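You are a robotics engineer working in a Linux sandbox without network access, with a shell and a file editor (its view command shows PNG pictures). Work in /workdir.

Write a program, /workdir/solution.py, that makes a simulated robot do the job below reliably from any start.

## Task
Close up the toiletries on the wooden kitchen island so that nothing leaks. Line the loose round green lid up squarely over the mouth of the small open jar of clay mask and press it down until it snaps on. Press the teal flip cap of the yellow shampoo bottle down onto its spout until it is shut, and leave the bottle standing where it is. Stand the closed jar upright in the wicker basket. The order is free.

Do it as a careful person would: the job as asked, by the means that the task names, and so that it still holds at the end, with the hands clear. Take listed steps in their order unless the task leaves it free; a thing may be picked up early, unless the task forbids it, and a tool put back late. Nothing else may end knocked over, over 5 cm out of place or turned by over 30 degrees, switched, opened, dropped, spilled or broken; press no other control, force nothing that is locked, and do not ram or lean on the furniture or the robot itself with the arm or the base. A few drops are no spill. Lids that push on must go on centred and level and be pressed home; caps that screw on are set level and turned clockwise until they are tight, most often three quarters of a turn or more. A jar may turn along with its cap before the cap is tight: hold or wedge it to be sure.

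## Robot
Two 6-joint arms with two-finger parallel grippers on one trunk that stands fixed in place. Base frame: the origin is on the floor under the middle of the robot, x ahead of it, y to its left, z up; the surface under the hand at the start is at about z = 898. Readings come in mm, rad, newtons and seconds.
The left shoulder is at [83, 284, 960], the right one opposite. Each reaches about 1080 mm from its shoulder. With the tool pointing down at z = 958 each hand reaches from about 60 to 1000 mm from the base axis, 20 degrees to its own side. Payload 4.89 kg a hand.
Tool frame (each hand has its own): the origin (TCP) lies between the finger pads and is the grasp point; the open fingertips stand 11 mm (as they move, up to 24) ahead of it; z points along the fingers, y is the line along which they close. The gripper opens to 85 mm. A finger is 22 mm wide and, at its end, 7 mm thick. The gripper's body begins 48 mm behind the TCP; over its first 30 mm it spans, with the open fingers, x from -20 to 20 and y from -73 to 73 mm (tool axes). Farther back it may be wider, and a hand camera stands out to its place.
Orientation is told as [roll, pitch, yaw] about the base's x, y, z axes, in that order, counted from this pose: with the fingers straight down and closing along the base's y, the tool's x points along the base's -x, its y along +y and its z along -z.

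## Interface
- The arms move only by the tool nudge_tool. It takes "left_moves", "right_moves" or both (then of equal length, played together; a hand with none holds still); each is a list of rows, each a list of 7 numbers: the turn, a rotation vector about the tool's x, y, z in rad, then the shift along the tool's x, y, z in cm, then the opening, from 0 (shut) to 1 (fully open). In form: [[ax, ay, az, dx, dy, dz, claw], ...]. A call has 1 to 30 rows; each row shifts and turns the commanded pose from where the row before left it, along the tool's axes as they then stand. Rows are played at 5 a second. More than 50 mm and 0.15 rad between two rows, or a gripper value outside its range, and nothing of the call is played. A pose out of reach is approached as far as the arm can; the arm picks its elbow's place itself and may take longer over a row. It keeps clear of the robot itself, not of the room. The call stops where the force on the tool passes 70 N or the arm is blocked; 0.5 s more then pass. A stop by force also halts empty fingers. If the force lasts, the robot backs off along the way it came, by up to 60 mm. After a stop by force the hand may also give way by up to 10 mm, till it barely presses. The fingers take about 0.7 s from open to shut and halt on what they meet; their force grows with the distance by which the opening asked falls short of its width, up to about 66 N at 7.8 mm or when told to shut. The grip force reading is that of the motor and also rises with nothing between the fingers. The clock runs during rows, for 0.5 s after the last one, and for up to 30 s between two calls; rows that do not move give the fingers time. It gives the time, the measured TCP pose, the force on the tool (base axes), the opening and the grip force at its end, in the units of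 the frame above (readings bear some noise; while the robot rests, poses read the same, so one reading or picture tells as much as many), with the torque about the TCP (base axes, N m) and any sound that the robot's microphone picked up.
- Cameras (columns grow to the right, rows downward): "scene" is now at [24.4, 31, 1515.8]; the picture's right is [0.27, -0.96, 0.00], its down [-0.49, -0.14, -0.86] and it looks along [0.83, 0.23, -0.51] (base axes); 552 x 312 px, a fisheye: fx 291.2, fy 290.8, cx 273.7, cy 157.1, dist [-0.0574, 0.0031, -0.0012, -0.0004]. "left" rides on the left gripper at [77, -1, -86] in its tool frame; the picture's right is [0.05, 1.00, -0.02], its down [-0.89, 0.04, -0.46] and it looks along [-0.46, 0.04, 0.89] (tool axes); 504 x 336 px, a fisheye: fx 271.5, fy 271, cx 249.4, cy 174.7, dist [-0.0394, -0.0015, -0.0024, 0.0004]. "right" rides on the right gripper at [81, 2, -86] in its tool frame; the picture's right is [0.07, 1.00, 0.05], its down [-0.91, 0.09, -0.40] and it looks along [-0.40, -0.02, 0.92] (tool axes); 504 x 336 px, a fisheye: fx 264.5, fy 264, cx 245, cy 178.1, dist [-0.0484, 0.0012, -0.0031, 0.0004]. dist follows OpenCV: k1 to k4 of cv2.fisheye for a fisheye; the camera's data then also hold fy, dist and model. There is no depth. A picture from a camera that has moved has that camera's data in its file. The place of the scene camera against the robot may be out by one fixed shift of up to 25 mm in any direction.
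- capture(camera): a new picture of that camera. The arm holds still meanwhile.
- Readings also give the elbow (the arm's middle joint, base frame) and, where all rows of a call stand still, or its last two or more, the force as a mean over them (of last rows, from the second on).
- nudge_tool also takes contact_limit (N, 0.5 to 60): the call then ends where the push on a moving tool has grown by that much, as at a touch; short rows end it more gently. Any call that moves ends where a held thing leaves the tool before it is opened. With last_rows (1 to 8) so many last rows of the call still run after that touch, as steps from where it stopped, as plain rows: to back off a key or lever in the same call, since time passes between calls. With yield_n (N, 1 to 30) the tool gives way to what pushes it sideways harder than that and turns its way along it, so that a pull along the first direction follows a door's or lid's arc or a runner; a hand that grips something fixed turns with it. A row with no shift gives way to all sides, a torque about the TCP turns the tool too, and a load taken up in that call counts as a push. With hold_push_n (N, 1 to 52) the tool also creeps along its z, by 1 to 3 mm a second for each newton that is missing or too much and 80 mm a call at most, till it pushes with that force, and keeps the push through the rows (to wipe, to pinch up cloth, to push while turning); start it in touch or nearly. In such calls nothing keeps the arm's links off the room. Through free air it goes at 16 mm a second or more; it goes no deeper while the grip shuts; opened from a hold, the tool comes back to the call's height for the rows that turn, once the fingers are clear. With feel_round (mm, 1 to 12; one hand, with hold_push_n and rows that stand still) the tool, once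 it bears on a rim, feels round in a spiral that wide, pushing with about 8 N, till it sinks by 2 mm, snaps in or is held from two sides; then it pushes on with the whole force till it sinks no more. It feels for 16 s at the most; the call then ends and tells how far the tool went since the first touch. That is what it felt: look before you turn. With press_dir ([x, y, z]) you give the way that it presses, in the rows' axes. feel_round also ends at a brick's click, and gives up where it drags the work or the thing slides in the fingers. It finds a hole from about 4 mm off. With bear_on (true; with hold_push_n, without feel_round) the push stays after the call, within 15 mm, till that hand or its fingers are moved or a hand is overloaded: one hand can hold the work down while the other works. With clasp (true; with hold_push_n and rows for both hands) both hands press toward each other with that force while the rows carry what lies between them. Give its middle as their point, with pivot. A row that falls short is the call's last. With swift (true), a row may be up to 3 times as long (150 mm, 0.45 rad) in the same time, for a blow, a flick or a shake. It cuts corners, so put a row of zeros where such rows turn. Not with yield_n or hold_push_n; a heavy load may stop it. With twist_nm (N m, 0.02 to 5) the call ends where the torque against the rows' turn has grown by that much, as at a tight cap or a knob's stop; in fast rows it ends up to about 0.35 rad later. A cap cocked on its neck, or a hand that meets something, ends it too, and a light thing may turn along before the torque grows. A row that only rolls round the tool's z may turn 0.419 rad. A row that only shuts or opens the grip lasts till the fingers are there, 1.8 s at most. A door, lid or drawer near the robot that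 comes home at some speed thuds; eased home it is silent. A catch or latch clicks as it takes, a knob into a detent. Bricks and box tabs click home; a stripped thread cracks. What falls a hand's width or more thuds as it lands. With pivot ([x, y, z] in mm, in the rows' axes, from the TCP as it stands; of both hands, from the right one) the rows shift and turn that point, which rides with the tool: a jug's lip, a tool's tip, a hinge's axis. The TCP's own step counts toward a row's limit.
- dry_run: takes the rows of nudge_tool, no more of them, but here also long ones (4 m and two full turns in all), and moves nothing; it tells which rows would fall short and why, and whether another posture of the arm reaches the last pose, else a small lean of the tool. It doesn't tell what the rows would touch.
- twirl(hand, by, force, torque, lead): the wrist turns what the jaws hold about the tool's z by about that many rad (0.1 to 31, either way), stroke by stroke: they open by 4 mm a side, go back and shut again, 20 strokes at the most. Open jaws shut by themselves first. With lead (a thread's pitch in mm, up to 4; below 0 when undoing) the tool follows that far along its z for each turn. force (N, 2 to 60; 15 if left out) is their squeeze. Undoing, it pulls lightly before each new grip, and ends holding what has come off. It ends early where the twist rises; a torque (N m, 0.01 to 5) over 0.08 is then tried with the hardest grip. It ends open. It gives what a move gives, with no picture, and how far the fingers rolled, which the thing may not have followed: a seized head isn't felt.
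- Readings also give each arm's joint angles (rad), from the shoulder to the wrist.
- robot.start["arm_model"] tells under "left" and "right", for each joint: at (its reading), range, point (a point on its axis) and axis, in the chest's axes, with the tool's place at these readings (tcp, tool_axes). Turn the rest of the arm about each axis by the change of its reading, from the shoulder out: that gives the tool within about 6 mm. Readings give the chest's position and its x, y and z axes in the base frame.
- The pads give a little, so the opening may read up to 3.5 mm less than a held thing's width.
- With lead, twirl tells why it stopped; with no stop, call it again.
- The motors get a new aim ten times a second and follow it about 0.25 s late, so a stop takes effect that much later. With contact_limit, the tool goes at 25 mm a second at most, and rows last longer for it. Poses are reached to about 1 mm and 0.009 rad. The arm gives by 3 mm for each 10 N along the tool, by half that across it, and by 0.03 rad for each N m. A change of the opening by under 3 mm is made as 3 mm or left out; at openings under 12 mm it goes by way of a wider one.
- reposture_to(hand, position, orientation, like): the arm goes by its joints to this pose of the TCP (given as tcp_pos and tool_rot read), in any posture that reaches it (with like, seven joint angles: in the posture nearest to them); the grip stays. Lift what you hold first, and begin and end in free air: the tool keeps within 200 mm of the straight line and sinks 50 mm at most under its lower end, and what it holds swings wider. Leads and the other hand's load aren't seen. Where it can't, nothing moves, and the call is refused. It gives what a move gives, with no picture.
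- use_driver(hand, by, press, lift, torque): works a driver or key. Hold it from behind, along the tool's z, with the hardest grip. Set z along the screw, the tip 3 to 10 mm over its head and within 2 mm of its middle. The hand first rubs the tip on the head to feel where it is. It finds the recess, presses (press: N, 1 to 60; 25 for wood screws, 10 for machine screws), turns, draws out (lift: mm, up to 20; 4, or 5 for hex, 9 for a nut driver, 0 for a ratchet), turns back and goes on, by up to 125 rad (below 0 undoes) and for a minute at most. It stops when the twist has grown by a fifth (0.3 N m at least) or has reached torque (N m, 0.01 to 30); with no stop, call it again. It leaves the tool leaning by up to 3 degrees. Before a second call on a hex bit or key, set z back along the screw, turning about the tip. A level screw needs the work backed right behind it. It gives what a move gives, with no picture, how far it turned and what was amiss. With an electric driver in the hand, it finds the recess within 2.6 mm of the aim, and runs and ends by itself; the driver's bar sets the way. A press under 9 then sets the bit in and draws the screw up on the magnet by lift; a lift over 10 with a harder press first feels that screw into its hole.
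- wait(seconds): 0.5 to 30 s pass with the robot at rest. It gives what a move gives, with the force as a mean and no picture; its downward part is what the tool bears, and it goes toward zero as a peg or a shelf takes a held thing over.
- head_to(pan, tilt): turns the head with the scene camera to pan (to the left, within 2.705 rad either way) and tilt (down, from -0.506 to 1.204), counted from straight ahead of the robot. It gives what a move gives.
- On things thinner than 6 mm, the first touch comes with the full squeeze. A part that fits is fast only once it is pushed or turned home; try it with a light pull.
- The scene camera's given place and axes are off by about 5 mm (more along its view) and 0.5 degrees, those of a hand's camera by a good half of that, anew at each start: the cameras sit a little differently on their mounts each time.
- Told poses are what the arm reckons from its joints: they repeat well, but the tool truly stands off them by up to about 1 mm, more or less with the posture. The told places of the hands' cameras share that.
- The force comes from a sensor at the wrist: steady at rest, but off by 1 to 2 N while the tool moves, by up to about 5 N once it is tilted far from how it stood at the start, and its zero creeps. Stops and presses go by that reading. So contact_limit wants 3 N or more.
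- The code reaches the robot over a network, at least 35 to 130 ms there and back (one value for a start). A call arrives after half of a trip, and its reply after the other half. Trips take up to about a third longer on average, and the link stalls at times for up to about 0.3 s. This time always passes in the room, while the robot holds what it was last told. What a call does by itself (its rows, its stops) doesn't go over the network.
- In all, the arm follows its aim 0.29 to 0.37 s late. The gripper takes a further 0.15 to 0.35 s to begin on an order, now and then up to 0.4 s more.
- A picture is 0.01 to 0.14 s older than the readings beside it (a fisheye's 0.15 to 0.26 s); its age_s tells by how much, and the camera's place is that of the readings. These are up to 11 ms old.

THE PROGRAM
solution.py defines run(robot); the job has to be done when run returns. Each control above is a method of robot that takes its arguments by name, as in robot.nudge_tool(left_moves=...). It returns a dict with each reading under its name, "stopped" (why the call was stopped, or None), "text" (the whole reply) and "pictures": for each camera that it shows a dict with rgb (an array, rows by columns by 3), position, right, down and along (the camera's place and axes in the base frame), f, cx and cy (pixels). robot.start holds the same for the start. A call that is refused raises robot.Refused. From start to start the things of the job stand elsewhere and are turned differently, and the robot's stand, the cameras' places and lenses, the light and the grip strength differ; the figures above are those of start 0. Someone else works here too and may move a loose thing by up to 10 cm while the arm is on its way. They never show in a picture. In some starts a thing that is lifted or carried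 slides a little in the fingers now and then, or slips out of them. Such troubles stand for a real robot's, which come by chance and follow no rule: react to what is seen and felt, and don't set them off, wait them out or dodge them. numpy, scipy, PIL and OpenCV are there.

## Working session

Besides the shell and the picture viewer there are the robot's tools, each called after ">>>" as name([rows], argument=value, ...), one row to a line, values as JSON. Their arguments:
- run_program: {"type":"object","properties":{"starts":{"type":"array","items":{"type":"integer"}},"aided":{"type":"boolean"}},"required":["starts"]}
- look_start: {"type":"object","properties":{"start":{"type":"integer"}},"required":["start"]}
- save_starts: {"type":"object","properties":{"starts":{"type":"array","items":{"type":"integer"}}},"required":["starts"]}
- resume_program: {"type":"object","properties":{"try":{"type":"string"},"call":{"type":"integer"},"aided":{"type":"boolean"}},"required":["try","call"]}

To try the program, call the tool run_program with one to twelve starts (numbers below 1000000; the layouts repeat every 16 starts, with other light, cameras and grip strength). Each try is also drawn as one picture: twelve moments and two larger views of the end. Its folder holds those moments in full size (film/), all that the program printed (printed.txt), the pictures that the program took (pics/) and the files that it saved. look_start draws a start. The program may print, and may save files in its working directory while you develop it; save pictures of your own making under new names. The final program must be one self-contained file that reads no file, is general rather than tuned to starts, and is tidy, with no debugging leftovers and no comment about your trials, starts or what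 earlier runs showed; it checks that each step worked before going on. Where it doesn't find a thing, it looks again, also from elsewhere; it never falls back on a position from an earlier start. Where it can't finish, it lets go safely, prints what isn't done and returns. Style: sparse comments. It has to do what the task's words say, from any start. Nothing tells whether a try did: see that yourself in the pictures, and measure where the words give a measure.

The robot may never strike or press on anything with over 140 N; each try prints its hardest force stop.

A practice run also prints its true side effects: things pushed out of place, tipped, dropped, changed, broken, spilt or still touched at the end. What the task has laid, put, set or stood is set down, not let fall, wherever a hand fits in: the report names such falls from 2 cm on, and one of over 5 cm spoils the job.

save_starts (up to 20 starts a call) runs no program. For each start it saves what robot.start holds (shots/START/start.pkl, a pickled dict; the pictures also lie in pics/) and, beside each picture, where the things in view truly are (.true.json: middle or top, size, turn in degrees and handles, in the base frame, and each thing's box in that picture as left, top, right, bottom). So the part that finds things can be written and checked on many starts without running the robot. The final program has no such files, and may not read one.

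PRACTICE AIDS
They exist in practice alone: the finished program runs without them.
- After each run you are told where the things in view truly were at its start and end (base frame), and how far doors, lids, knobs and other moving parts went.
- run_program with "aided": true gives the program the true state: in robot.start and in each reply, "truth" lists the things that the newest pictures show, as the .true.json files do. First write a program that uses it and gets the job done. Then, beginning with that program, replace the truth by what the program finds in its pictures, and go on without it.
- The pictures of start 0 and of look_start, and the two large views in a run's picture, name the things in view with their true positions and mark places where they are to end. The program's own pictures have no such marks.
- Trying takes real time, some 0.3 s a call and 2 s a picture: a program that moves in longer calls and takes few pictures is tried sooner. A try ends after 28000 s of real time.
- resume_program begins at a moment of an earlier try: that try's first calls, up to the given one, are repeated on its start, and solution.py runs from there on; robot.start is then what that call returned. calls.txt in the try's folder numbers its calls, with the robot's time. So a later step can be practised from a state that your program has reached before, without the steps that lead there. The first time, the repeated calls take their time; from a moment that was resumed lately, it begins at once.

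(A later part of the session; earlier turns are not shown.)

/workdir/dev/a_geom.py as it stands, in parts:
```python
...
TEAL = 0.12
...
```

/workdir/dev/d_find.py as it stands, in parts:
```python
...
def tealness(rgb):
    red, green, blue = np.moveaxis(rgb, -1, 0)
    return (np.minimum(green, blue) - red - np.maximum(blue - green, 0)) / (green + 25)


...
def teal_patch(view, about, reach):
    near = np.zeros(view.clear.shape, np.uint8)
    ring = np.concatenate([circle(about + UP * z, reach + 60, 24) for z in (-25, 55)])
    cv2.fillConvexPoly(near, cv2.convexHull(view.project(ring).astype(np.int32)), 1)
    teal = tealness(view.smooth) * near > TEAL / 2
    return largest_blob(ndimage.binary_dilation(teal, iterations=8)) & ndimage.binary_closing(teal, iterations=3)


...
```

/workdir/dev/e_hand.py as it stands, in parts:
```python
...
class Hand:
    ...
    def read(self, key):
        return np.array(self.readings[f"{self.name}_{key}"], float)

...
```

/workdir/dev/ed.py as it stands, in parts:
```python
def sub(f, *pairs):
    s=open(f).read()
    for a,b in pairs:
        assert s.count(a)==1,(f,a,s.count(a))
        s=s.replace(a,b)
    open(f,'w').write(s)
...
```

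```bash
cd /workdir && cat dev/a_geom.py dev/b_view.py dev/c_map.py
```

```text
"""Snap the lid on the clay mask jar, shut the shampoo's flip cap and stand the jar in the basket.

Lengths are in mm, angles in rad, places in the base frame.
"""
import collections
import contextlib
import copy
import itertools
import math

import cv2
import numpy as np
from scipy import ndimage, optimize
from scipy.spatial.transform import Rotation

HANDS = ("left", "right")
SIDE = {"left": 1.0, "right": -1.0}
UP = np.array([0.0, 0.0, 1.0])
TOOL_DOWN = np.diag([-1.0, 1.0, -1.0])
OPEN = 85.0
ROUGH_LEVEL = 900.0
TALLEST = 300.0
LEAST_GAP = 4.0
YAWS = np.arange(24) * math.pi / 12
TEAL = 0.12

# Nominal sizes; the pictures refine them.
LID_RADIUS, LID_HEIGHT, LABEL_RADIUS = 34.8, 8.8, 22.3
JAR_RADIUS, JAR_HEIGHT, CLAY_DEPTH, CLOSED_HEIGHT = 32.0, 50.0, 16.3, 52.0
CAP_RADIUS, DECK_HEIGHT, HINGE_BACK, HINGE_HEIGHT, FLAP_TOP = 19.7, 194.5, 20.2, 2.4, 11.7
FLAP_END = 22.3
BASKET = (288.0, 346.0)


class Trouble(Exception):
    """A step did not work."""


# ---------------------------------------------------------------- geometry

def unit(v):
    return v / np.linalg.norm(v, axis=-1, keepdims=True)


def heading(angle):
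    return np.stack([np.cos(angle), np.sin(angle), np.zeros_like(angle, float)], -1)


def turn(vector):
    return Rotation.from_rotvec(vector).as_matrix()


def turn_between(a, b):
    return Rotation.from_matrix(a.T @ b).as_rotvec()


def tool_axes(yaw, lean=0.0):
    """Fingers closing level, across `yaw`, and leaning from straight down toward `yaw`."""
    return turn(np.multiply.outer(yaw, UP)) @ turn([0.0, -lean, 0.0]) @ TOOL_DOWN


def at_height(point, z):
    return np.array([point[0], point[1], z], float)


def flat_distance(a, b):
    return np.linalg.norm(np.asarray(a)[..., :2] - np.asarray(b)[..., :2], axis=-1)


def circle(centre, radius, count):
    return centre + radius * heading(np.arange(count) * 2 * math.pi / count)


def fingertip(width):
    """How far the fingertips stand ahead of the TCP at this opening."""
    return math.sqrt(57.0 ** 2 - (width / 2 - 6) ** 2) - 32.8


def pressing_poses(place, axes, aside=0.0):
    """Poses for coming down on a place with the tips of the shut fingers."""
    edge = (-11 * np.clip(12 * axes[2, 0], -1, 1), 0, fingertip(0))
    return [(place - axes @ edge + shift, axes) for shift in (aside + UP * 70, aside + UP * 32, 0)]


class Kinematics:
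    """One arm, elbow up. A posture is (heading, shoulder, elbow, lean out, lean aside, roll)."""

    LOW = np.array([-2.0, -1.2, 0.25, -0.9, -0.9, -2.85])
    HIGH = np.array([2.0, 1.7, 2.6, 1.6, 0.9, 2.85])

    def __init__(self, model, chest):
        point, axis = np.array(model["point"]), np.array(model["axis"])
        tcp = np.array(model["tcp"])
        along, across = unit(tcp - point[6]), axis[1]

        def in_plane(v):
            return np.linalg.norm(v - across * (v @ across))

        self.base = point[0] + chest
        self.tool = (tcp - point[5]) @ along
        wrist = tcp - along * self.tool
        self.upper, self.fore = in_plane(point[3] - point[1]), in_plane(point[4] - point[3])
        self.neck = in_plane(wrist - point[4])
        self.offset = (wrist - point[0]) @ across

    def solve(self, tcp, axes, slack=0.0):
        """Postures for tool poses, NaN where out of reach."""
        x, z = axes[..., 0], axes[..., 2]
        wrist = tcp - z * self.tool - self.base
        with np.errstate(invalid="ignore"):
            head = (np.arctan2(wrist[..., 1], wrist[..., 0])
                    - np.arcsin(self.offset / np.hypot(wrist[..., 0], wrist[..., 1])))
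            out, across = heading(head), heading(head + math.pi / 2)
            neck = unit(np.cross(z, across))
            joint = wrist - neck * self.neck
            far, high = (joint * out).sum(-1), joint[..., 2]
            elbow = np.arccos((far ** 2 + high ** 2 - self.upper ** 2 - self.fore ** 2)
                              / (2 * self.upper * self.fore))
            shoulder = np.arctan2(far, high) - np.arctan2(self.fore * np.sin(elbow),
                                                          self.upper + self.fore * np.cos(elbow))
            q = np.stack([head, shoulder, elbow, np.arctan2(neck[..., 2], (neck * out).sum(-1)),
                          np.arcsin((z * across).sum(-1)),
                          np.arctan2((x * np.cross(neck, z)).sum(-1), -(x * neck).sum(-1))], -1)
            good = ((q >= self.LOW - slack) & (q <= self.HIGH + slack)).all(-1)
        return np.where(good[..., None], q, np.nan)

    def place(self, q):
        """TCP, tool axes and the points elbow, forearm's end, neck and wrist for postures."""
        out, across = heading(q[..., 0]), heading(q[..., 0] + math.pi / 2)
        shoulder, elbow, lean, aside, roll = (q[..., i, None] for i in range(1, 6))
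        middle = self.base + self.upper * (out * np.sin(shoulder) + UP * np.cos(shoulder))
        end = middle + self.fore * (out * np.sin(shoulder + elbow) + UP * np.cos(shoulder + elbow))
        neck = out * np.cos(lean) + UP * np.sin(lean)
        bend = end + across * self.offset
        wrist = bend + neck * self.neck
        z = np.cross(across, neck) * np.cos(aside) + across * np.sin(aside)
        x = np.cross(neck, z) * np.sin(roll) - neck * np.cos(roll)
        return wrist + z * self.tool, np.stack([x, np.cross(z, x), z], -1), (middle, end, bend, wrist)


# ---------------------------------------------------------------- pictures

def finger_boxes(width):
    """Corners, in the tool frame, of boxes that enclose the fingers and the palm."""
    half, tip = width / 2, fingertip(width)
    boxes = [list(itertools.product((-20, 20), (-40, 40), (-52, -70)))]
    for side in (-1, 1):
        joint = list(itertools.product((-19, 19), (side * (half + 6), side * (half + 27)), (tip - 38,)))
        boxes.append(list(itertools.product((-12, 12), (side * (half - 1), side * (half + 9)), (tip + 1, tip - 38)))
                     + [(0.7 * x, y, z) for x, y, z in joint])
        boxes.append(joint + list(itertools.product((-19, 19), (side * 8, side * 72), (-72,))))
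    return [np.array(box, float) for box in boxes]


class View:
    """A fisheye picture with its camera's place."""

    def __init__(self, picture):
        self.rgb = np.asarray(picture["rgb"], np.float32)
        self.origin = np.array(picture["position"], float)
        self.axes = np.array([picture["right"], picture["down"], picture["along"]], float).T
        self.focal = np.array([picture["f"], picture.get("fy", picture["f"])])
        self.middle = np.array([picture["cx"], picture["cy"]])
        self.dist = np.array(picture["dist"], float)
        self.tool = None
        self.smooth = cv2.GaussianBlur(self.rgb, (0, 0), 0.9)
        rows, columns = np.indices(self.rgb.shape[:2])
        outer = np.hypot(columns - self.middle[0], rows - self.middle[1]) > 0.47 * self.rgb.shape[1]
        dark = (outer & (self.smooth.max(-1) < 10)).astype(np.float32)
        self.clear = 1 - cv2.dilate(dark, np.ones((7, 7), np.uint8))

    def hide(self, corners):
        """Rule out what lies behind this convex solid."""
        hull = cv2.convexHull(self.project(np.linspace(corners[:, None], corners, 5)).reshape(-1, 2).astype(np.int32))
        cv2.fillConvexPoly(self.clear, hull, 0)
        cv2.polylines(self.clear, [hull], True, 0, 6)

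    def _bend(self, angle):
        k, square = self.dist, angle * angle
        return 1 + square * (k[0] + square * (k[1] + square * (k[2] + square * k[3])))

    def project(self, points):
        local = (points - self.origin) @ self.axes
        radius = np.maximum(np.hypot(local[..., 0], local[..., 1]), 1e-6)
        angle = np.minimum(np.arctan2(radius, local[..., 2]), 1.5)
        return local[..., :2] * (angle * self._bend(angle) / radius)[..., None] * self.focal + self.middle

    def rays(self, pixels):
        plane = (pixels - self.middle) / self.focal
        angle = bent = np.maximum(np.linalg.norm(plane, axis=-1, keepdims=True), 1e-9)
        for _ in range(6):
            angle = bent / self._bend(angle)
        return np.concatenate([plane / bent * np.sin(angle), np.cos(angle)], -1) @ self.axes.T

    def on_level(self, pixels, z):
        rays = self.rays(pixels)
        return self.origin + rays * ((z - self.origin[2]) / np.minimum(rays[..., 2:], -1e-3))

    def sample(self, image, points):
        """The image's values at these places, and which of the places show."""
        pixels = self.project(points)
        return read_pixels(image, pixels), read_pixels(self.clear, pixels) > 0.99


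def read_pixels(image, pixels):
    flat = pixels.reshape(-1, 2).astype(np.float32)
    padded = np.zeros((-(-len(flat) // 1024) * 1024, 2), np.float32)
    padded[:len(flat)] = flat
    values = cv2.remap(image, padded.reshape(-1, 1024, 2), None, cv2.INTER_LINEAR)
    return values.reshape((-1,) + image.shape[2:])[:len(flat)].reshape(pixels.shape[:-1] + image.shape[2:])


# ---------------------------------------------------------------- the map of the island

def level_grid(low, high, step, z=0.0):
    x, y = np.meshgrid(np.arange(low[0], high[0], step), np.arange(low[1], high[1], step), indexing="ij")
    return np.dstack([x, y, np.full(x.shape, z)]).astype(np.float32)


def largest_blob(mask):
    labels, count = ndimage.label(mask)
    if not count:
        return mask
    return labels == 1 + np.argmax(np.bincount(labels.ravel())[1:])


def island_middle(view, level):
    """Rough middle of the light wooden top in a picture of the scene camera."""
    grid = level_grid((250, -800), (1300, 800), 10, level)
    colour, shown = view.sample(view.smooth, grid)
    wood = shown & (colour[..., 0] > 1.25 * colour[..., 2])
    if wood.sum() < 500:
        return None
    green = colour[..., 1].astype(np.uint8)
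    light = cv2.threshold(green[wood], 0, 255, cv2.THRESH_OTSU)[0]
    top = largest_blob(ndimage.binary_opening(wood & (green > light), iterations=2))
    if top.sum() < 500:
        return None
    return np.percentile(grid[top], (5, 95), axis=0).mean(0)


class Stereo:
    """Heights matched between two views that were taken side by side."""

    STEP = 2.0

    def __init__(self, first, second, level):
        self.views, self.eye, self.level = [first, second], first.origin, level
        line = at_height(second.origin - first.origin, 0)
        self.axes = np.array([unit(line), np.cross(unit(line), UP)])
        self.half = np.array([340, 230])
        rows, columns = np.indices(2 * self.half[::-1])
        plane = at_height(self.eye, level) + (np.dstack([columns, rows]) - self.half) * self.STEP @ self.axes
        (a, shown_a), (b, shown_b) = (view.sample(view.smooth, plane) for view in (first, second))
        both = shown_a & shown_b
        b *= np.median(a[both] / np.maximum(b[both], 1), axis=0)
        a, b = (np.clip(image, 0, 255).astype(np.uint8) for image in (a, b))
        matcher = cv2.StereoSGBM_create(minDisparity=-26, numDisparities=96, blockSize=5, P1=300, P2=2400,
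                                        disp12MaxDiff=1, preFilterCap=63, uniquenessRatio=8,
                                        speckleWindowSize=120, speckleRange=1, mode=cv2.STEREO_SGBM_MODE_HH)
        shift = matcher.compute(a, b) / 16.0
        partner = np.clip(np.round(columns - shift).astype(int), 0, columns.shape[1] - 1)
        good = (shift > -26) & shown_a & shown_b[rows, partner]
        share = shift * self.STEP / (shift * self.STEP + np.linalg.norm(line))
        highest = ndimage.maximum_filter(np.where(good, level + share * (self.eye[2] - level), -np.inf), 5)
        self.z = np.where(good, highest, np.nan)
        self.points = (plane + share[..., None] * (self.eye - plane))[good]
        self.colours = a[good].astype(np.float32)

    def seen_behind(self, points):
        """The height of the surface that is seen along the ray through each point."""
        away = points - self.eye
        cell = (away @ self.axes.T) * ((self.level - self.eye[2]) / self.STEP / np.minimum(away[..., 2:], -1))
        cell = np.clip(np.round(cell + self.half), 0, 2 * self.half - 1).astype(int)
        inside = ((cell > 0) & (cell < 2 * self.half - 1)).all(-1)
        return np.where(inside, self.z[cell[..., 1], cell[..., 0]], np.nan)


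def commonest_height(pairs):
    z = np.concatenate([pair.points[::7, 2] for pair in pairs])
    counts, edges = np.histogram(z, np.arange(750, 1050, 10))
    return float(np.median(z[abs(z - edges[counts.argmax()] - 5) < 12]))


class Terrain:
    """How high things stand over the island's top, and how far places are from them."""

    CELL = 8.0
    LOW, HIGH = np.array([296.0, -800.0]), np.array([1400.0, 800.0])

    def __init__(self, pairs, level):
        self.level = level
        self.grid = level_grid(self.LOW, self.HIGH, self.CELL, level)
        heights = np.fmax.reduce([self._heights(pair, pairs) for pair in pairs])
        top = largest_blob(ndimage.binary_opening(abs(heights) < 20, iterations=2))
        island = np.zeros(top.shape, np.uint8)
        if top.any():
            corners = cv2.boxPoints(cv2.minAreaRect(cv2.findNonZero(top.astype(np.uint8))))
            cv2.fillConvexPoly(island, corners.astype(np.int32), 1)
        self.heights = np.where(ndimage.binary_dilation(island, iterations=12), self._despeckle(heights), np.nan)
        self.inland = ndimage.distance_transform_edt(np.pad(island, 1), self.CELL)[1:-1, 1:-1] * top
        self.distances = None

    def _heights(self, pair, pairs):
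        points = pair.points[pair.points[:, 2] > self.level - 25]
        points = points[((points[:, :2] > self.LOW) & (points[:, :2] < self.HIGH - self.CELL)).all(1)]
        raised = points[:, 2] > self.level + 12
        votes = np.zeros(len(points))
        for other in pairs:
            gap = points[raised, 2] - other.seen_behind(points[raised])
            votes[raised] += 1.0 * (abs(gap) < 14) - (gap > 14)
        points = points[~raised | (votes > 0)]
        cells = np.ravel_multi_index(self.cell(points), self.grid.shape[:2])
        order = np.lexsort((-points[:, 2], cells))
        cells, first, count = np.unique(cells[order], return_index=True, return_counts=True)
        heights = np.full(self.grid.shape[:2], np.nan)
        heights.flat[cells[count > 3]] = points[order[first[count > 3] + 3], 2] - self.level
        return heights

    def _despeckle(self, heights):
        floors = np.arange(24, 400, self.CELL)[:, None, None]
        labels = ndimage.label(heights >= floors, np.pad(np.ones((1, 3, 3)), ((1, 1), (0, 0), (0, 0))))[0]
        wide = (labels > 0) & (np.bincount(labels.ravel())[labels] >= np.where(floors < 44, 24, 9))
        return np.minimum(heights, (wide * (floors + self.CELL)).max(0))

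    def cell(self, points):
        index = np.round((points[..., :2] - self.LOW) / self.CELL).astype(int)
        return tuple(np.moveaxis(np.clip(index, 0, np.array(self.grid.shape[:2]) - 1), -1, 0))

    def height_at(self, place):
        return np.median(np.nan_to_num(self.heights[self.cell(circle(place[:3], 16, 12))]))

    def trimmed(self, place, radius, below, to=0.0):
        """A copy in which all round this place that is lower than `below` is cut down."""
        terrain = copy.copy(self)
        cut = (flat_distance(self.grid, place) < radius) & (self.heights < below)
        terrain.heights = self._despeckle(np.where(cut, np.minimum(self.heights, to), self.heights))
        terrain.distances = None
        return terrain

    def distance(self, points):
        if self.distances is None:
            empty = np.arange(0, 440, self.CELL) > np.where(self.heights > 22, self.heights, -1)[..., None]
            empty[0, 0, 0] = False
            self.distances = ndimage.distance_transform_edt(empty, self.CELL).astype(np.float32)
        index = (points - at_height(self.LOW, self.level)) / self.CELL
        above = np.maximum(index[..., 2] - self.distances.shape[2], 0) * self.CELL
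        return ndimage.map_coordinates(self.distances, np.moveaxis(index, -1, 0), order=1, mode="nearest") + above
```

```bash
cd /workdir && cat dev/e_hand.py; cat dev/dbg.py; cat dev/data.py; cat dev/flaps.py; cat dev/ed.py
```

```text
# ---------------------------------------------------------------- the arms

class Hand:
    """One arm with its gripper and camera."""

    def __init__(self, robot, name, readings, heard):
        self.robot, self.name, self.readings, self.heard = robot, name, readings, heard
        self.arm = Kinematics(readings["arm_model"][name], np.array(readings["chest position"]))
        self.aim = tcp, axes = self.pose()
        self.eye = (readings["pictures"][name]["position"] - tcp) @ axes
        self.opening = OPEN
        self.load = []

    def read(self, key):
        return np.array(self.readings[f"{self.name}_{key}"], float)

    def pose(self):
        return self.read("tcp_pos"), Rotation.from_euler("xyz", self.read("tool_rot")).as_matrix() @ TOOL_DOWN

    def posture(self):
        return self.arm.solve(*self.aim, slack=3.0)

    def width(self):
        return float(np.clip(self.read("grip_width"), 0, OPEN))

    def grips(self):
        """Whether the fingers press on something as wide as the lid or the jar."""
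        return 1.8 * JAR_RADIUS < self.width() < 2.2 * LID_RADIUS and self.read("grasp_force") > 3

    def bearing(self, place):
        return math.atan2(place[1] - self.arm.base[1], place[0] - self.arm.base[0])

    def spheres(self, q, width, load):
        """Centres and radii of spheres that cover the arm; the small ones are the fingertips and the load."""
        half, tip = width / 2, fingertip(width)
        parts = [(0, 0, -92, 40), (0, 0, -125, 42), (*(self.eye + (6, 0, -14)), 30), (52, 0, -110, 24)]
        for side in (-1, 1):
            parts += [(x, side * (half + 4), tip - z, 7) for x in (-6, 6) for z in (5, 17)]
            parts += [(0, side * (half + 12), tip - 36, 17), (0, side * (half / 2 + 30), -62, 25),
                      (0, side * 18, -68, 24)]
        parts = np.array(parts + [(*point, 4) for point in load])
        tcp, axes, (middle, end, bend, wrist) = self.arm.place(q)
        centres, radii = [tcp[..., None, :] + parts[:, :3] @ np.swapaxes(axes, -1, -2)], [parts[:, 3]]
        for start, stop, count, radius in (
                (wrist - 20 * axes[..., 2], wrist + 90 * axes[..., 2], 4, 45),
                (bend + 0.2 * (bend - wrist), wrist, 4, 46), (end + 0.15 * (end - bend), bend, 5, 46),
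                (middle, end, 10, 50), (self.arm.base + bend - end, middle + bend - end, 7, 66)):
            centres.append(np.linspace(start, stop, count, axis=-2))
            radii.append(np.full(count, radius))
        return np.concatenate(centres, -2), np.concatenate(radii)

    def _play(self, rows, **options):
        for first in range(0, len(rows), 30):
            moves = [[*map(float, row), self.opening / OPEN] for row in rows[first:first + 30]]
            reply = self.robot.nudge_tool(**{f"{self.name}_moves": moves}, **options)
            self.readings.update(reply)
            self.heard.update(sound for sound in ("click", "snap") if sound in str(reply.get("heard")))
            if reply["stopped"]:
                break
        # Rows count from the commanded pose, which is followed here; small lags of the joints are not chased.
        (tcp, axes), (aim, aim_axes) = self.pose(), self.aim
        miss, twist = tcp - aim, turn_between(aim_axes, axes)
        self.aim = (aim + miss * (1.0 if np.linalg.norm(miss) > 1.2 else 0.5),
                    aim_axes @ turn(twist * (1.0 if np.linalg.norm(twist) > 0.02 else 0.3)))
        return reply["stopped"]

    def follow(self, poses, step=40.0, rest=0, **options):
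        """Go through these poses in straight lines. Returns why the arm was stopped, if it was."""
        (tcp, axes), rows = self.aim, []
        for next_tcp, next_axes in poses:
            shift, twist = next_tcp - tcp, turn_between(axes, next_axes)
            count = max(1, math.ceil(np.linalg.norm(shift) / step), math.ceil(np.linalg.norm(twist) / 0.145))
            for _ in range(count):
                rows.append([*twist / count, *shift @ axes / count / 10])
                axes = axes @ turn(twist / count)
            tcp = next_tcp
        self.aim = tcp, axes
        return self._play(rows + [np.zeros(6)] * rest, **options)

    def shift(self, by, step=20.0, **options):
        return self.follow([(self.aim[0] + by, self.aim[1])], step, **options)

    def stay(self, rows, **options):
        return self._play([np.zeros(6)] * rows, **options)

    def grip(self, opening):
        if opening != self.opening:
            self.opening = opening
            self.stay(1)

    def rise_to(self, z, step=15.0):
        """After a press the commanded pose may lie below the tool, so this goes by the readings."""
        for _ in range(4):
            if self.pose()[0][2] > z - 3:
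                break
            self.shift(UP * (z - self.aim[0][2]), step)

    def true_up(self, tcp):
        """Work off the small level miss that is left after a move."""
        for _ in range(4):
            miss = at_height(tcp - self.pose()[0], 0)
            if np.linalg.norm(miss) < 0.35:
                break
            self.shift(0.7 * miss)

    def press_home(self, sound, forces):
        """Press down, harder each time, till this sound has been heard or the tool slips off."""
        start = self.aim[0]
        for force in forces:
            if sound in self.heard or self.pose()[0][2] < start[2] - 12:
                break
            depth = 6 + 0.9 * force
            self.shift(at_height(start - self.aim[0], -depth), max(1.0, depth / 29), contact_limit=force)
        return sound in self.heard

    def press_with_tips(self, poses, sound):
        far, near, down = poses
        self.grip(0.0)
        if not self.follow([far, near], 5, contact_limit=6):
            self.follow([down], 2, contact_limit=6)
        if self.pose()[0][2] > down[0][2] + 10:
            raise Trouble("the fingers met something on their way down")
        heard = self.press_home(sound, (12, 24, 36, 48, 60))
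        self.rise_to(far[0][2])
        self.grip(OPEN)
        return heard

    def picture(self):
        self.readings.update(self.robot.wait(seconds=0.5))
        view = View(self.robot.capture(camera=self.name)["pictures"][self.name])
        view.tool = tcp, axes = self.pose()
        view.origin = tcp + axes @ self.eye
        for box in finger_boxes(self.width()):
            view.hide(tcp + box @ axes.T)
        return view

    def calibrate(self, views):
        """Correct the camera's place, also in these views, by where they show the open fingers."""
        mean = copy.copy(views[0])
        mean.origin, mean.axes = self.eye, mean.tool[1].T @ mean.axes
        mean.smooth, mean.clear = np.mean([view.smooth for view in views], axis=0), np.ones_like(mean.clear)
        shift, agreed = fit(pad_shape, [0, 0, 0], [5, 5, 5], [mean], (8.0, 5.0, 3.0, 1.5))
        if agreed > 0.7:
            self.eye = self.eye - shift
            for view in views:
                view.origin = view.tool[0] + view.tool[1] @ self.eye


class Planner:
    """Chooses poses and ways that keep an arm off the island, the things on it and the other arm."""

    TRAVEL = np.array([3.0, 2.0, 1.5, 2.0, 2.0, 0.8])

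    def __init__(self, hands):
        self.hands = hands
        self.terrain = None
        self.loose = {}

    def clearance(self, hand, q, width=None, load=None, at=(), terrain=None, alone=False):
        """Least gap round the arm in each posture. Working `at` things, it may touch them and the top."""
        terrain = terrain or self.terrain
        gaps = np.full(q.shape[:-1], -np.inf)
        good = ~np.isnan(q[..., 0])
        centres, radii = hand.spheres(q[good], hand.width() if width is None else width,
                                      hand.load if load is None else load)
        floor = terrain.level if terrain else ROUGH_LEVEL + TALLEST
        gap = np.where(radii < 50, centres[..., 2] - radii - floor, np.inf)
        if at:
            gap = np.where(radii < 20, np.inf, 2 * gap)
        if terrain:
            gap = np.minimum(gap, terrain.distance(centres) - radii)
        for name, top in self.loose.items():
            if name not in at:
                gap = np.minimum(gap, np.hypot(np.maximum(flat_distance(centres, top) - LID_RADIUS, 0),
                                               np.maximum(centres[..., 2] - top[2], 0)) - radii)
        for other in self.hands:
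            if other is not hand and not alone:
                big = radii > 28
                for centre, radius in zip(*other.spheres(other.posture(), OPEN, [])):
                    if radius > 20:
                        apart = np.linalg.norm(centres[:, big] - centre, axis=-1) - radii[big] - radius - 30
                        gap[:, big] = np.minimum(gap[:, big], apart)
        gaps[good] = gap.min(-1)
        return gaps

    def rate(self, hand, tcps, axes, **how):
        """Costs of choices, each of which is several places, with tool axes for each or for all."""
        q = hand.arm.solve(tcps, np.broadcast_to(axes.reshape(len(axes), -1, 3, 3), tcps.shape + (3,)))
        gaps = self.clearance(hand, q, **how).min(1)
        costs = (np.maximum(50 - gaps, 0) ** 2 / 25 + abs(q[:, 0] - hand.posture()) @ self.TRAVEL
                 + 40 * np.maximum(0.5 - q[..., 2].min(1), 0))
        return np.where(gaps > LEAST_GAP, costs, np.inf)

    def route(self, hand, goal):
        """Postures from here to the goal, by way of raised ones where things stand between."""
        start = hand.posture()
        lifts = np.array([(0, 0, 0, 0, 0, 0)] + [(0, -up * (1 + fold / 2), up * fold, 0, 0, 0)
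                                                 for up in (0.08, 0.16, 0.26, 0.38, 0.52, 0.7) for fold in (-0.5, 0.6)])
        firsts, lasts = (np.clip(q + lifts, np.minimum(q, hand.arm.LOW), np.maximum(q, hand.arm.HIGH))
                         for q in (start, goal))
        needed = min(20, self.clearance(hand, np.array([start, goal])).min() - 4)

        def cost(a, b, count):
            gaps = self.clearance(hand, np.linspace(a, b, count))
            length = np.linalg.norm((b - a) * self.TRAVEL, axis=-1)
            risk = (np.maximum(70 - gaps, 0) ** 2).mean(0) / 100
            return length * (1 + risk) + 10 * np.maximum(needed - gaps.min(0), 0), gaps.min(0)

        (up, up_gap), (down, down_gap) = cost(start, firsts, 16), cost(lasts, goal, 16)
        over, over_gap = cost(firsts[:, None], lasts[None], 36)
        i, j = np.unravel_index(np.argmin(up[:, None] + over + down), over.shape)
        if min(up_gap[i], over_gap[i, j], down_gap[j]) < min(needed - 4, LEAST_GAP):
            raise Trouble("there is no clear way for the arm")
        return [start, firsts[i], lasts[j], goal]

    def travel(self, hand, tcp, axes):
        goal = hand.arm.solve(tcp, axes, slack=0.08)
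        if np.isnan(goal[0]):
            raise Trouble("a place is out of reach")
        step = 25.0 if len(hand.load) else 42.0
        poses = []
        for a, b in itertools.pairwise(self.route(hand, goal)):
            tcps, turned, _ = hand.arm.place(np.linspace(a, b, 9))
            rows = max(np.linalg.norm(np.diff(tcps, axis=0), axis=1).max() / step,
                       max(np.linalg.norm(turn_between(*pair)) for pair in itertools.pairwise(turned)) / 0.14)
            if rows > 1e-6:
                poses += zip(*hand.arm.place(np.linspace(a, b, math.ceil(8 * rows) + 1)[1:])[:2])
        stopped = hand.follow(poses or [(tcp, axes)], step + 4)
        if stopped:
            raise Trouble(f"the arm was stopped on its way: {stopped}")
        if np.linalg.norm(hand.pose()[0] - tcp) > 15:
            raise Trouble("the arm fell short of its aim")

    def park(self, hand):
        place = np.array([330.0, 520.0 * SIDE[hand.name], ROUGH_LEVEL + 440])
        if np.linalg.norm(hand.pose()[0] - place) > 20:
            roll = np.clip(hand.posture()[5], -2.2, 2.2)
            self.travel(hand, place, tool_axes(hand.arm.solve(place, TOOL_DOWN)[5] - roll))

    def make_way_for(self, hand):
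        for other in self.hands:
            if other is not hand:
                self.park(other)

    def begin(self, path, yaws, *options, **how):
        """Go to the start of the best path, a function of the tool's axes and the options: the hand and its choice."""
        leaning = np.concatenate([tool_axes(yaws, lean) for lean in np.linspace(-1.4, 1.4, 57)])
        choices = list(itertools.product(leaning, *options))
        tcps, axes = map(np.array, zip(*(zip(*path(*choice)) for choice in choices)))
        # An upright hand is best; one that leans sees more with its camera on top.
        lean, roll = np.arcsin(axes[:, :, 2, :2]).mean(1).T
        extra = 33 * abs(lean) - 5 * lean + 300 * abs(roll)
        costs = [self.rate(hand, tcps, axes, alone=True, **how) for hand in self.hands] + extra
        if np.isinf(costs.min()):
            raise Trouble("no hand can get there")
        which, best = np.unravel_index(np.argmin(costs), costs.shape)
        self.make_way_for(self.hands[which])
        self.travel(self.hands[which], tcps[best, 0], axes[best, 0])
        return self.hands[which], choices[best]

    def viewpoints(self, hand, target, eyes, baseline=0.0):
        """The best pose that shows the target from one of the eyes, the first preferred: cost, TCPs, axes."""
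        tcps, axes, extra = [], [], []
        for (rank, eye), down, aside in itertools.product(enumerate(eyes), (0.38, 0.24), (0.0, -0.3, 0.3)):
            ray = unit(np.array([-math.tan(down), math.tan(aside), 1.0]))
            sight = unit(target - eye)
            facing = Rotation.align_vectors([sight], [TOOL_DOWN @ ray])[0].as_matrix() @ TOOL_DOWN
            for spun in turn(sight * np.arange(0, 2 * math.pi, math.pi / 12)[:, None]) @ facing:
                half = unit(at_height(spun[:, 1], 0)) * baseline / 2
                tcps.append(eye - spun @ hand.eye + [-half, half])
                axes.append(spun)
                # A pair covers most with the camera beyond the fingers.
                extra.append(6 * rank + 12 * abs(aside) + 40 * (0.38 - down) - baseline / 8 * spun[0, 0])
        costs = self.rate(hand, np.array(tcps), np.array(axes)) + extra
        best = np.argmin(costs)
        return costs[best], tcps[best], axes[best]

    def pair(self, hand, place, height):
        """Two pictures side by side from about that far over the place; none if the hand can't get there."""
        out = heading(hand.bearing(place))
        eyes = [place + UP * height - out * by for by in (0, 40, 80, 130, 190)]
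        cost, tcps, axes = self.viewpoints(hand, place + out * 70, eyes, baseline=64.0)
        if np.isinf(cost):
            return []
        self.travel(hand, tcps[0], axes)
        first = hand.picture()
        hand.shift(tcps[1] - tcps[0], 33)
        return [first, hand.picture()]




import pickle as _pk, time as _time, traceback as _tb
np.set_printoptions(precision=1, suppress=True, linewidth=200)
_L = open('trace.txt', 'w')
def _p(*a): print(*a, file=_L, flush=True)
_N = {'lid': 'lid', 'jar': 'clay mask jar', 'bot': 'junior shampoo bottle', 'flap': 'junior shampoo bottle flip lid'}
class Rec:
    def __init__(s, robot):
        s._r = robot; s.start = robot.start; s.Refused = robot.Refused; s.log = []; s.last = dict(robot.start); s.truth = {}; s._note(robot.start); s.n = 0
    def _note(s, r):
        for x in r.get('truth') or []: s.truth[x['name']] = x
    def __getattr__(s, name):
        def call(**kw):
            r = getattr(s._r, name)(**kw); s._note(r); s.n += 1
            if 'left_tcp_pos' in r: s.last = r
            if name == 'capture':
                s.log.append((kw['camera'], r, s.last)); T = {x['name']: x for x in r.get('truth') or []}
                _p(s.n, 'pic', len(s.log) - 2, *[f"{k}{T[n]['centre']} t{T[n].get('tilt', T[n].get('now'))}" for k, n in _N.items() if n in T])
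            if name == 'nudge_tool':
                h = 'left' if 'left_moves' in kw else 'right'
                _p(s.n, f"t{r['clock']:.0f}", h[0], len(kw[h + '_moves']), {k: v for k, v in kw.items() if 'moves' not in k} or '', np.array(r[h + '_tcp_pos']), 'F', np.array(r[h + '_force']), 'w', r[h + '_grip_width'], round(r[h + '_grasp_force']), {k: v for k, v in r.items() if k not in s.start and k not in ('stopped', 'text') and 'mean' not in k and 'joints allow' not in k and 'stopped in' not in k} or '', (r['stopped'] or '').replace('the force on the tool changed by as much as was asked', 'touch').split('; the commanded')[0])
            return r
        return call
def _wrap(cls, name, show=lambda s, r: r):
    f = getattr(cls, name)
    def g(s, *a, **k):
        t = _time.process_time()
        try: r = f(s, *a, **k)
        except Trouble as e: _p('  !!', name, e); raise
        _p('  >>', name, show(s, r), f'cpu {_time.process_time() - t:.1f}'); return r
    setattr(cls, name, g)
_cap = lambda s, r: None if r is None else (r[:3], np.degrees(r[3:5]), round(r[5], 3))
_wrap(Job, 'take_stock', lambda s, r: (round(s.level, 1), s.tops, s.teal))
_wrap(Job, 'sight', lambda s, r: (r if r is None else round(float(r), 1), s.tops, {k: round(float(v), 3) for k, v in s.scales.items()}))
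_wrap(Job, 'look', lambda s, r: s.hold and (s.hold.top, np.degrees(s.hold.up), r.tool[0] + r.tool[1] @ s.hold.top))
_wrap(Job, 'best_hold', lambda s, r: r and (r.hand.name, r.name, r.lean))
_wrap(Job, 'view_cap', _cap); _wrap(Job, 'fold_flap'); _wrap(Job, 'press_flap')
_mf = measure_flap
def measure_flap(*a):
    r = _mf(*a); _p('  >> recheck_cap', _cap(0, r)); return r
_wrap(Planner, 'begin', lambda s, r: (r[0].name, r[1][0][:, 2] * 10, r[1][0][:, 0] * 10, r[1][1:]))
for _n in ('survey', 'shut_cap', 'close_jar', 'put_lid_on', 'press_lid', 'stow_jar', 'take', 'set_down', 'back_off', 'seek'): _wrap(Job, _n)
_run = run
def run(robot):
    robot = Rec(robot)
    try: _run(robot)
    finally: _pk.dump((robot.log, robot.truth, robot.start), open('log.pkl', 'wb'))
import pickle, glob, json, os, sys, time
for f in sorted(glob.glob('/workdir/dev/[a-z]_*.py')): exec(compile(open(f).read(), f, 'exec'))
def load(d):
    log, truth, start = pickle.load(open(d + '/log.pkl', 'rb'))
    vs = []
    for cam, r, last in log:
        if cam == 'scene': continue
        p = np.array(last[cam + '_tcp_pos']); R = Rotation.from_euler('xyz', last[cam + '_tool_rot']).as_matrix() @ TOOL_DOWN
        vs.append(View(r['pictures'][cam])); [vs[-1].hide(p + b @ R.T) for b in finger_boxes(last[cam + '_grip_width'])]; vs[-1].hand = cam; vs[-1].pose = vs[-1].tool = (p, R); vs[-1].truth = {t['name']: t for t in r.get('truth') or []}
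    return vs, truth, start
RUNS = sorted(glob.glob('/workdir/runs/00[56]_start*'), key=lambda d: int(d.split('start')[1]))
def tile(ims, cols, out='/tmp/m.png', labels=None):
    ims = [np.clip(i, 0, 255).astype(np.uint8) for i in ims]
    ims = [np.dstack([i] * 3) if i.ndim == 2 else i for i in ims]
    h = max(i.shape[0] for i in ims); w = max(i.shape[1] for i in ims)
    M = np.zeros((h * (-(-len(ims) // cols)), w * cols, 3), np.uint8)
    for j, i in enumerate(ims):
        i = np.ascontiguousarray(i)
        if labels: cv2.putText(i, str(labels[j]), (3, 14), 0, 0.5, (255, 0, 255), 1)
        M[h * (j // cols):h * (j // cols) + i.shape[0], w * (j % cols):w * (j % cols) + i.shape[1]] = i
    cv2.imwrite(out, M[..., ::-1])
RUNS2 = sorted([d for d in glob.glob('/workdir/runs/007_start*') if os.path.exists(d + '/log.pkl')], key=lambda d: int(d.split('start')[1]))
def heat(h, lo=-20, hi=300):
    im = cv2.applyColorMap(np.clip((np.nan_to_num(h) - lo) / (hi - lo) * 255, 0, 255).astype(np.uint8), cv2.COLORMAP_TURBO)[..., ::-1].copy()
    im[np.isnan(h)] = 0
    return im
def runs(*ids): return sorted([d for i in ids for d in glob.glob(f'/workdir/runs/{i:03d}_start*') if os.path.exists(d + '/log.pkl')], key=lambda d: int(d.split('start')[1]))
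def drawmap(ter, T=None, k=3):
    im = cv2.resize(heat(ter.heights), None, fx=k, fy=k, interpolation=cv2.INTER_NEAREST)
    def px(p): return (((np.asarray(p)[..., :2] - ter.LOW) / ter.CELL + .5) * k)[..., ::-1].astype(np.int32)
    for n, t in (T or {}).items():
        if 'size' in t and 'centre' in t:
            a = math.radians(t['yaw']); c = np.array(t['centre'])
            if t['size'][0] == t['size'][1]: P = circle(c, t['size'][0] / 2, 20)
            else: P = np.array([c + heading(a) * i * t['size'][0] / 2 + heading(a + math.pi / 2) * j * t['size'][1] / 2 for i, j in ((1, 1), (1, -1), (-1, -1), (-1, 1))])
            cv2.polylines(im, [px(P).copy()], True, (255, 255, 255), 1)
    return im[::-1, ::-1][:, 25 * k:-15 * k]
def overlay(v, shape, p, half=70, k=3):
    c = v.project(np.array(p[:3], float)).astype(int); x0 = int(np.clip(c[0] - half, 0, 504 - 2 * half)); y0 = int(np.clip(c[1] - half, 0, 336 - 2 * half))
    im = np.clip(cv2.resize(v.rgb[y0:y0 + 2 * half, x0:x0 + 2 * half], None, fx=k, fy=k, interpolation=cv2.INTER_CUBIC), 0, 255).astype(np.uint8).copy()
    for solids, f, common in shape(np.array(p, float)):
        i, n = outline(v, solids, common)
        for q in v.project(i @ np.concatenate(solids)):
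            cv2.circle(im, tuple(np.round((q - (x0, y0) + .5) * k - .5).astype(int).tolist()), 1, (255, 0, 255), -1)
    return im
np.set_printoptions(precision=2, suppress=True, linewidth=200)

import copy
def toolview(V):
    v = copy.copy(V[0]); p, R = v.pose
    v.origin = np.mean([(w.origin - w.pose[0]) @ w.pose[1] for w in V], 0); v.axes = np.mean([w.pose[1].T @ w.axes for w in V], 0)
    v.rgb = np.mean([w.rgb for w in V], 0); v.smooth = np.mean([w.smooth for w in V], 0); v.clear = np.ones_like(v.clear)
    return v
def calib0(vs):
    for h in HANDS:
        V=[v for v in vs[:16] if v.hand==h]; v=toolview(V)
        p,q=fit(pad_shape,[0,0,0],[5,5,5],[v],(8,5,3,1.5))
        for w in vs:
            if w.hand==h: w.origin=w.pose[0]+w.pose[1]@(v.origin-p[:3])
class _R:
    Refused=Exception
def offline(d):
    f='/tmp/job_'+d.split('/')[-1]+'.pkl'
    vs,T,st=load(d); calib0(vs); r=_R(); r.start=st; job=Job(r)
    if os.path.exists(f): job.level,job.basket,job.teal,tops,job.planner.terrain=pickle.load(open(f,'rb')); job.tops.update(tops)
    else:
        job.take_stock([Stereo(a,b,ROUGH_LEVEL) for a,b in zip(vs[:16:2],vs[1:16:2])])
        pickle.dump((job.level,job.basket,job.teal,dict(job.tops),job.planner.terrain),open(f,'wb'))
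    T0={}
    for v in vs[15::-1]: T0.update(v.truth)
    return job,vs,T0
def true_cap(T):
    f,b=T['junior shampoo bottle flip lid'],T['junior shampoo bottle']
    return np.array([*b['centre'][:2],b['foot_top_z'][1],math.radians(b['yaw']+90),math.radians(f['now']),1])
exec(open('/workdir/dev/data.py').read())
import re, multiprocessing as mp
def one(d):
    vs,T,st=load(d); calib0(vs); tr=open(d+'/trace.txt').read().split('\n'); out=[]; cap=None; bad=[]
    for i,l in enumerate(tr):
        m=re.match(r'\d+ pic (\d+)',l)
        if not m: continue
        k=int(m[1]); v=vs[k]
        if 'junior shampoo bottle flip lid' not in v.truth: continue
        TT={}
        for w in vs[:k+1]: TT.update(w.truth)
        if 'junior shampoo bottle' not in TT: continue
        c=true_cap(TT)
        if '>> view_cap' in tr[i+1]:
            c1=find_cap([vs[k-1]],c[:3]+(8,8,2),20)
            g=find_cap(vs[k-1:k+1],c[:3]+(8,8,2),20)
            if g is None or c1 is None: out.append('VNONE'); continue
            g=fit(cap_shape,g,[10,10,3,.2,.4,.02],vs[k-1:k+1],(3.,2.))[0]
            out.append(f"\n   V{np.round(g[:3]-c[:3],1)} {np.degrees(g[3]-c[3]):.0f} {np.degrees(c[4]):.0f}={np.degrees(g[4]):.0f} o{overlap(v,teal_patch(v,c[:3],20),g):.2f}:")
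            if cap is None: cap=g
        elif 'recheck_cap' in tr[i+1] and cap is not None:
            g=measure_flap(v,cap); cap[4]=c[4]
            out.append('NONE' if g is None else f"{np.degrees(c[4]):.0f}={np.degrees(g[4]):.0f}/{flat_distance(g,c):.0f}/{100*overlap(v,teal_patch(v,c[:3],20),g):.0f}"+('!!!' if abs(g[4]-c[4])>.25 or flat_distance(g,c)>3.5 else ''))
    return d[-11:]+' '+' '.join(out)
with mp.Pool(2) as p:
    for r in p.imap(one,runs(*map(int,sys.argv[1:]))): print(r)
def sub(f, *pairs):
    s=open(f).read()
    for a,b in pairs:
        assert s.count(a)==1,(f,a,s.count(a))
        s=s.replace(a,b)
    open(f,'w').write(s)
def between(f,a,b,new):
    s=open(f).read(); i=s.index(a); j=s.index(b,i) if b else len(s)
    open(f,'w').write(s[:i]+new+s[j:])
```

```bash
cd /workdir && python3 - <<'E'
exec(open('dev/ed.py').read())
sub('dev/d_find.py',("""    teal = tealness(view.smooth) * near > TEAL / 2
""","""    teal = tealness(view.smooth) * near
    teal = teal > max(TEAL / 2, np.sort(teal, axis=None)[-100] / 4)
"""))
E
time OMP_NUM_THREADS=1 python3 dev/flaps.py 17 18 21
```

```text
/017_start6 
   V[-0.7 -0.1 -0.8] -0 148=150 o0.83: 148=148/1/87 148=150/1/88 148=146/0/91 109=115/1/86 109=106/1/84 109=110/1/85 109=110/1/87 91=93/1/81 91=90/1/83 91=91/1/85 91=91/1/85 18=11/1/85 18=16/1/83 -0=0/1/82
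017_start20 
   V[ 0.2  0.4 -0.4] -1 131=132 o0.82: 131=132/1/89 131=134/1/90 131=126/1/89 106=109/1/86 106=104/1/87 106=105/1/88 106=105/1/90 91=93/1/83 91=90/1/85 91=89/1/88 91=91/1/89 15=10/1/81 15=5/2/88 -0=0/1/87
017_start21 
   V[-0.2 -0.4 -0. ] -1 146=147 o0.89: 146=150/0/90 146=148/0/93 146=135/0/95 114=150/1/92!!! 114=106/1/89 114=112/0/91 114=112/1/93 97=98/1/87 97=95/0/70 97=95/0/85 97=96/0/83 15=14/1/78 15=7/1/89 -0=0/1/86
017_start25 
   V[-0.8  0.2 -0.4] -1 124=124 o0.87: 124=124/1/92 124=121/1/94 124=117/1/94 99=101/1/89 99=97/1/91 99=97/1/92 99=97/1/94 14=5/0/87 14=8/0/93 -0=0/0/92
017_start26 
   V[-0.7  0.  -0. ] 1 103=104 o0.85:
017_start29 
   V[-0.6  0.7 -0.9] -0 139=139 o0.88: 139=140/1/92 139=142/0/93 139=140/1/92 104=108/1/94 104=103/0/92 104=101/0/93 104=103/1/94 90=93/1/91 90=89/0/90 90=89/1/90 90=89/1/93 17=11/0/89 17=1/2/93!!! -0=0/1/87
018_start32 
   V[-0.3  0.3 -0.3] -1 110=110 o0.90: 110=107/1/94 110=106/1/95 110=111/0/93 92=90/1/94 92=90/0/90 NONE
021_start32 
   V[-0.5  0.3  0.1] -0 110=110 o0.90: 110=107/1/92 110=109/1/92 110=111/1/94 
   V[-0.4  0.1 -0.4] -0 110=110 o0.89: 110=106/1/92 110=109/1/93 110=111/1/94 91=89/1/92 91=90/1/90 91=90/1/92 91=90/1/93 19=15/1/93 
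   V[ 0.1  0.9 -0.4] -0 19=19 o0.94: 19=12/1/94 -0=0/1/92
018_start33 
   V[ 0.2  0.2 -1.1] -0 130=130 o0.83: 130=132/0/91 130=131/0/93 130=126/0/94 102=107/0/89 102=100/0/90 102=101/0/89 
   V[ 0.2  0.3 -0.8] -0 102=101 o0.88: 102=101/0/89 102=101/0/91 102=102/0/93 17=9/0/85 17=11/1/91 5=0/1/91 
   V[ 0.1  0.9 -0.9] 24 5=-0 o0.89: 5=6/0/92 -0=3/0/91
018_start34 
   V[-1.1  0.7 -2. ] -1 107=108 o0.89: 107=106/1/93 107=106/1/93 107=105/0/94 88=87/1/94 88=85/1/91 38=31/1/91 
   V[-1.   0.3 -1.9] 357 38=39 o0.91: 38=35/1/90 38=25/1/93 38=38/1/91 19=16/1/91 19=9/2/91 -0=0/1/90
018_start35 
   V[-1.1  0.2  1.5] -1 130=130 o0.85: 130=128/1/90 130=128/1/92 130=126/0/94 109=109/2/92 109=109/1/88 109=109/0/88 
   V[-0.9  0.2  1.3] -1 109=110 o0.86: 109=105/1/88 109=107/1/90 109=107/1/93 91=87/1/90 91=88/1/89 91=89/1/89 
   V[-1.   0.3  1.1] -1 91=92 o0.85: 91=88/1/86 91=89/0/89 91=89/1/91 19=10/1/90 19=6/1/91 0=0/0/87
021_start35 
   V[-1.   0.1  1.4] -1 130=130 o0.85: 130=129/0/91 130=128/1/92 130=126/1/94 113=109/1/93 113=110/1/88 113=111/0/90 113=106/1/92 93=89/1/90 93=90/1/87 93=87/0/91 93=91/1/90 21=12/1/90 21=8/2/89 -0=0/0/87
018_start36 
   V[0.3 0.2 0.4] -1 131=132 o0.86: 131=130/2/89 131=131/1/91 131=133/1/89 104=106/0/85 104=102/1/86 104=103/0/87 104=103/0/88 86=83/1/83 86=81/1/84 86=86/0/85 86=86/1/85 18=13/0/79 18=7/2/88 -0=0/2/87
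018_start37 
   V[ 1.  -0.4 -1.1] -1 146=146 o0.88: 146=150/1/92 146=140/0/92 146=141/1/94 111=112/1/94 111=109/1/90 111=109/1/90 
   V[ 0.6 -1.1 -1.6] -2 111=110 o0.89: 111=107/1/91 111=108/1/90 111=110/0/93 91=91/1/88 91=88/1/89 91=89/0/89 91=89/0/90 14=5/1/91 14=7/1/91 -0=0/1/88
018_start38 
   V[0.1 0.7 0.1] -1 148=148 o0.87: 148=150/1/91 148=150/1/90 148=147/1/92 111=114/1/90 111=111/1/87 111=111/1/93 111=114/1/93 91=93/1/81 91=91/0/83 91=91/1/86 91=92/1/88 18=11/1/89 18=17/1/91 -0=0/1/90
018_start39 
   V[ 0.7  1.  -0.9] -1 148=149 o0.89: 148=145/1/90 148=147/1/91 148=125/1/91!!! 112=109/1/93 112=109/1/88 112=110/1/88 
   V[ 0.7  0.4 -1.5] -1 112=112 o0.90: 112=106/1/89 112=110/1/90 112=110/1/91 90=87/1/89 90=88/1/87 91=89/1/86 
   V[ 0.4  0.2 -1.2] -1 91=92 o0.88: 91=89/1/86 91=88/1/88 91=90/1/90 14=7/1/89 14=1/2/88 -0=0/1/85
021_start40 
   V[ 0.5 -0.7  0.7] -0 133=132 o0.90: 133=133/1/89 133=131/0/92 133=130/0/94 105=102/1/88 105=102/1/86 105=102/1/90 105=103/1/92 88=84/1/82 88=82/1/83 88=86/1/88 88=87/0/91 21=8/1/81 21=12/1/90 -0=0/1/90
021_start41 
   V[-0.  -0.6 -1.1] -1 124=124 o0.86: 124=124/1/93 124=125/1/94 124=125/1/94 100=102/0/90 100=98/0/90 100=99/0/92 100=99/0/93 15=6/0/86 15=5/1/92 -0=0/0/90
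018_start42 
   V[-1.3 -0.6  1.2] 0 103=104 o0.87: 103=102/1/91 103=102/1/93 103=103/1/94 94=95/1/92 94=96/1/87 94=94/1/89 94=95/1/93 21=16/1/89 21=8/2/94 5=2/1/91 
   V[-1.  -0.4  0.7] 0 5=5 o0.86: 5=0/0/87 5=0/1/85 
   V[-0.7  0.   2.2] -0 5=4 o0.87: 5=0/1/87 5=0/0/85 
   V[-0.7 -0.3  2.4] 219 5=-0 o0.84: 5=0/0/87 5=0/0/84 
   V[-1.1 -0.2  2. ] -0 5=5 o0.83: 5=0/0/87 5=0/1/85
021_start42 
   V[-1.  -0.7  0.7] 1 103=104 o0.86: 103=103/0/91 103=102/1/94 103=103/0/94 92=92/0/90 92=93/1/83 92=92/1/88 92=92/0/94 20=15/0/89 20=8/2/94 -0=0/1/90
021_start43 
   V[ 0.8  0.4 -1.5] -0 131=131 o0.87: 131=130/0/92 131=133/0/92 131=132/1/93 106=109/1/87 106=106/1/89 106=107/0/91 106=106/1/90 87=88/1/83 87=86/1/88 87=86/0/90 87=87/1/88 15=10/1/87 15=13/1/88 -0=0/1/85
021_start44 
   V[ 0.1  0.5 -0.9] 0 106=106 o0.87: 106=105/0/88 106=105/0/89 106=106/0/91 86=86/0/86 86=83/0/88 86=85/0/88 86=85/0/89 19=15/0/87 19=18/1/86 -0=0/0/83
018_start45 
   V[-0.1  0.2  0.4] 0 139=138 o0.93: 139=136/1/87 139=137/1/88 139=137/1/89 111=111/2/91 111=108/2/87 111=108/1/87 111=108/1/90 98=98/2/89 98=95/2/87 98=94/1/86 98=95/1/90 19=5/1/85!!! 19=2/2/95!!! -0=0/0/90
018_start46 
   V[-0.6  1.2 -0.6] -0 105=105 o0.91: 105=104/2/93 105=102/1/95 105=105/1/95 88=87/2/93 88=85/1/92 86=83/2/93 
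   V[-0.9  1.4 -0.2] -1 86=86 o0.91: 86=83/2/92 86=86/1/93 86=86/1/93 16=15/1/94 16=8/2/92 -0=0/2/90
018_start47 
   V[ 0.5  0.1 -1.8] -0 139=139 o0.86: 139=140/0/88 139=140/1/90 139=135/0/91 105=107/0/85 105=103/0/85 105=103/0/88 105=103/0/90 86=87/1/83 86=85/0/87 86=86/1/87 86=86/1/89 18=10/1/86 18=17/0/84 -0=0/0/81
021_start48 
   V[-0.5 -0.1 -0.7] -0 110=110 o0.87: 110=108/1/91 110=109/1/93 110=108/1/93 89=87/1/92 89=88/1/90 89=88/1/91 89=88/1/93 17=13/1/92 17=7/1/90 -0=0/0/88
021_start49 
   V[0.2 0.2 1.1] -1 130=129 o0.89: 130=129/0/93 130=129/0/94 130=123/0/95 106=102/0/93 106=105/0/92 106=104/0/93 106=105/0/94 91=89/0/91 91=89/0/90 91=90/0/92 91=90/0/93 18=10/0/90 18=7/2/93 -0=0/1/89
021_start50 
   V[-0.4  0.8 -0.1] -1 107=107 o0.90: 107=105/2/91 107=106/1/92 107=105/1/94 88=87/1/91 88=87/1/92 88=88/1/90 88=88/1/92 16=13/1/91 16=5/2/91 -0=0/1/88
021_start52 
   V[ 1.4 -0.2 -0.3] -1 131=131 o0.88: 131=131/2/90 131=132/1/92 131=132/1/92 104=107/0/87 104=102/1/88 104=103/0/91 104=104/0/90 86=84/1/86 86=82/1/87 86=85/1/88 86=86/0/88 18=12/1/85 18=9/1/90 -0=0/1/88
021_start63 
   V[-0.7 -0.3 -0.8] 0 139=139 o0.89: 139=140/1/91 139=140/1/92 139=137/0/94 106=109/1/91 106=106/1/89 106=106/1/91 106=105/1/92 89=89/1/88 89=88/1/88 89=88/1/90 89=88/1/91 19=11/0/89 19=18/1/87 -0=0/0/85
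real	1m56.512s
user	3m38.104s
sys	0m2.825s
```

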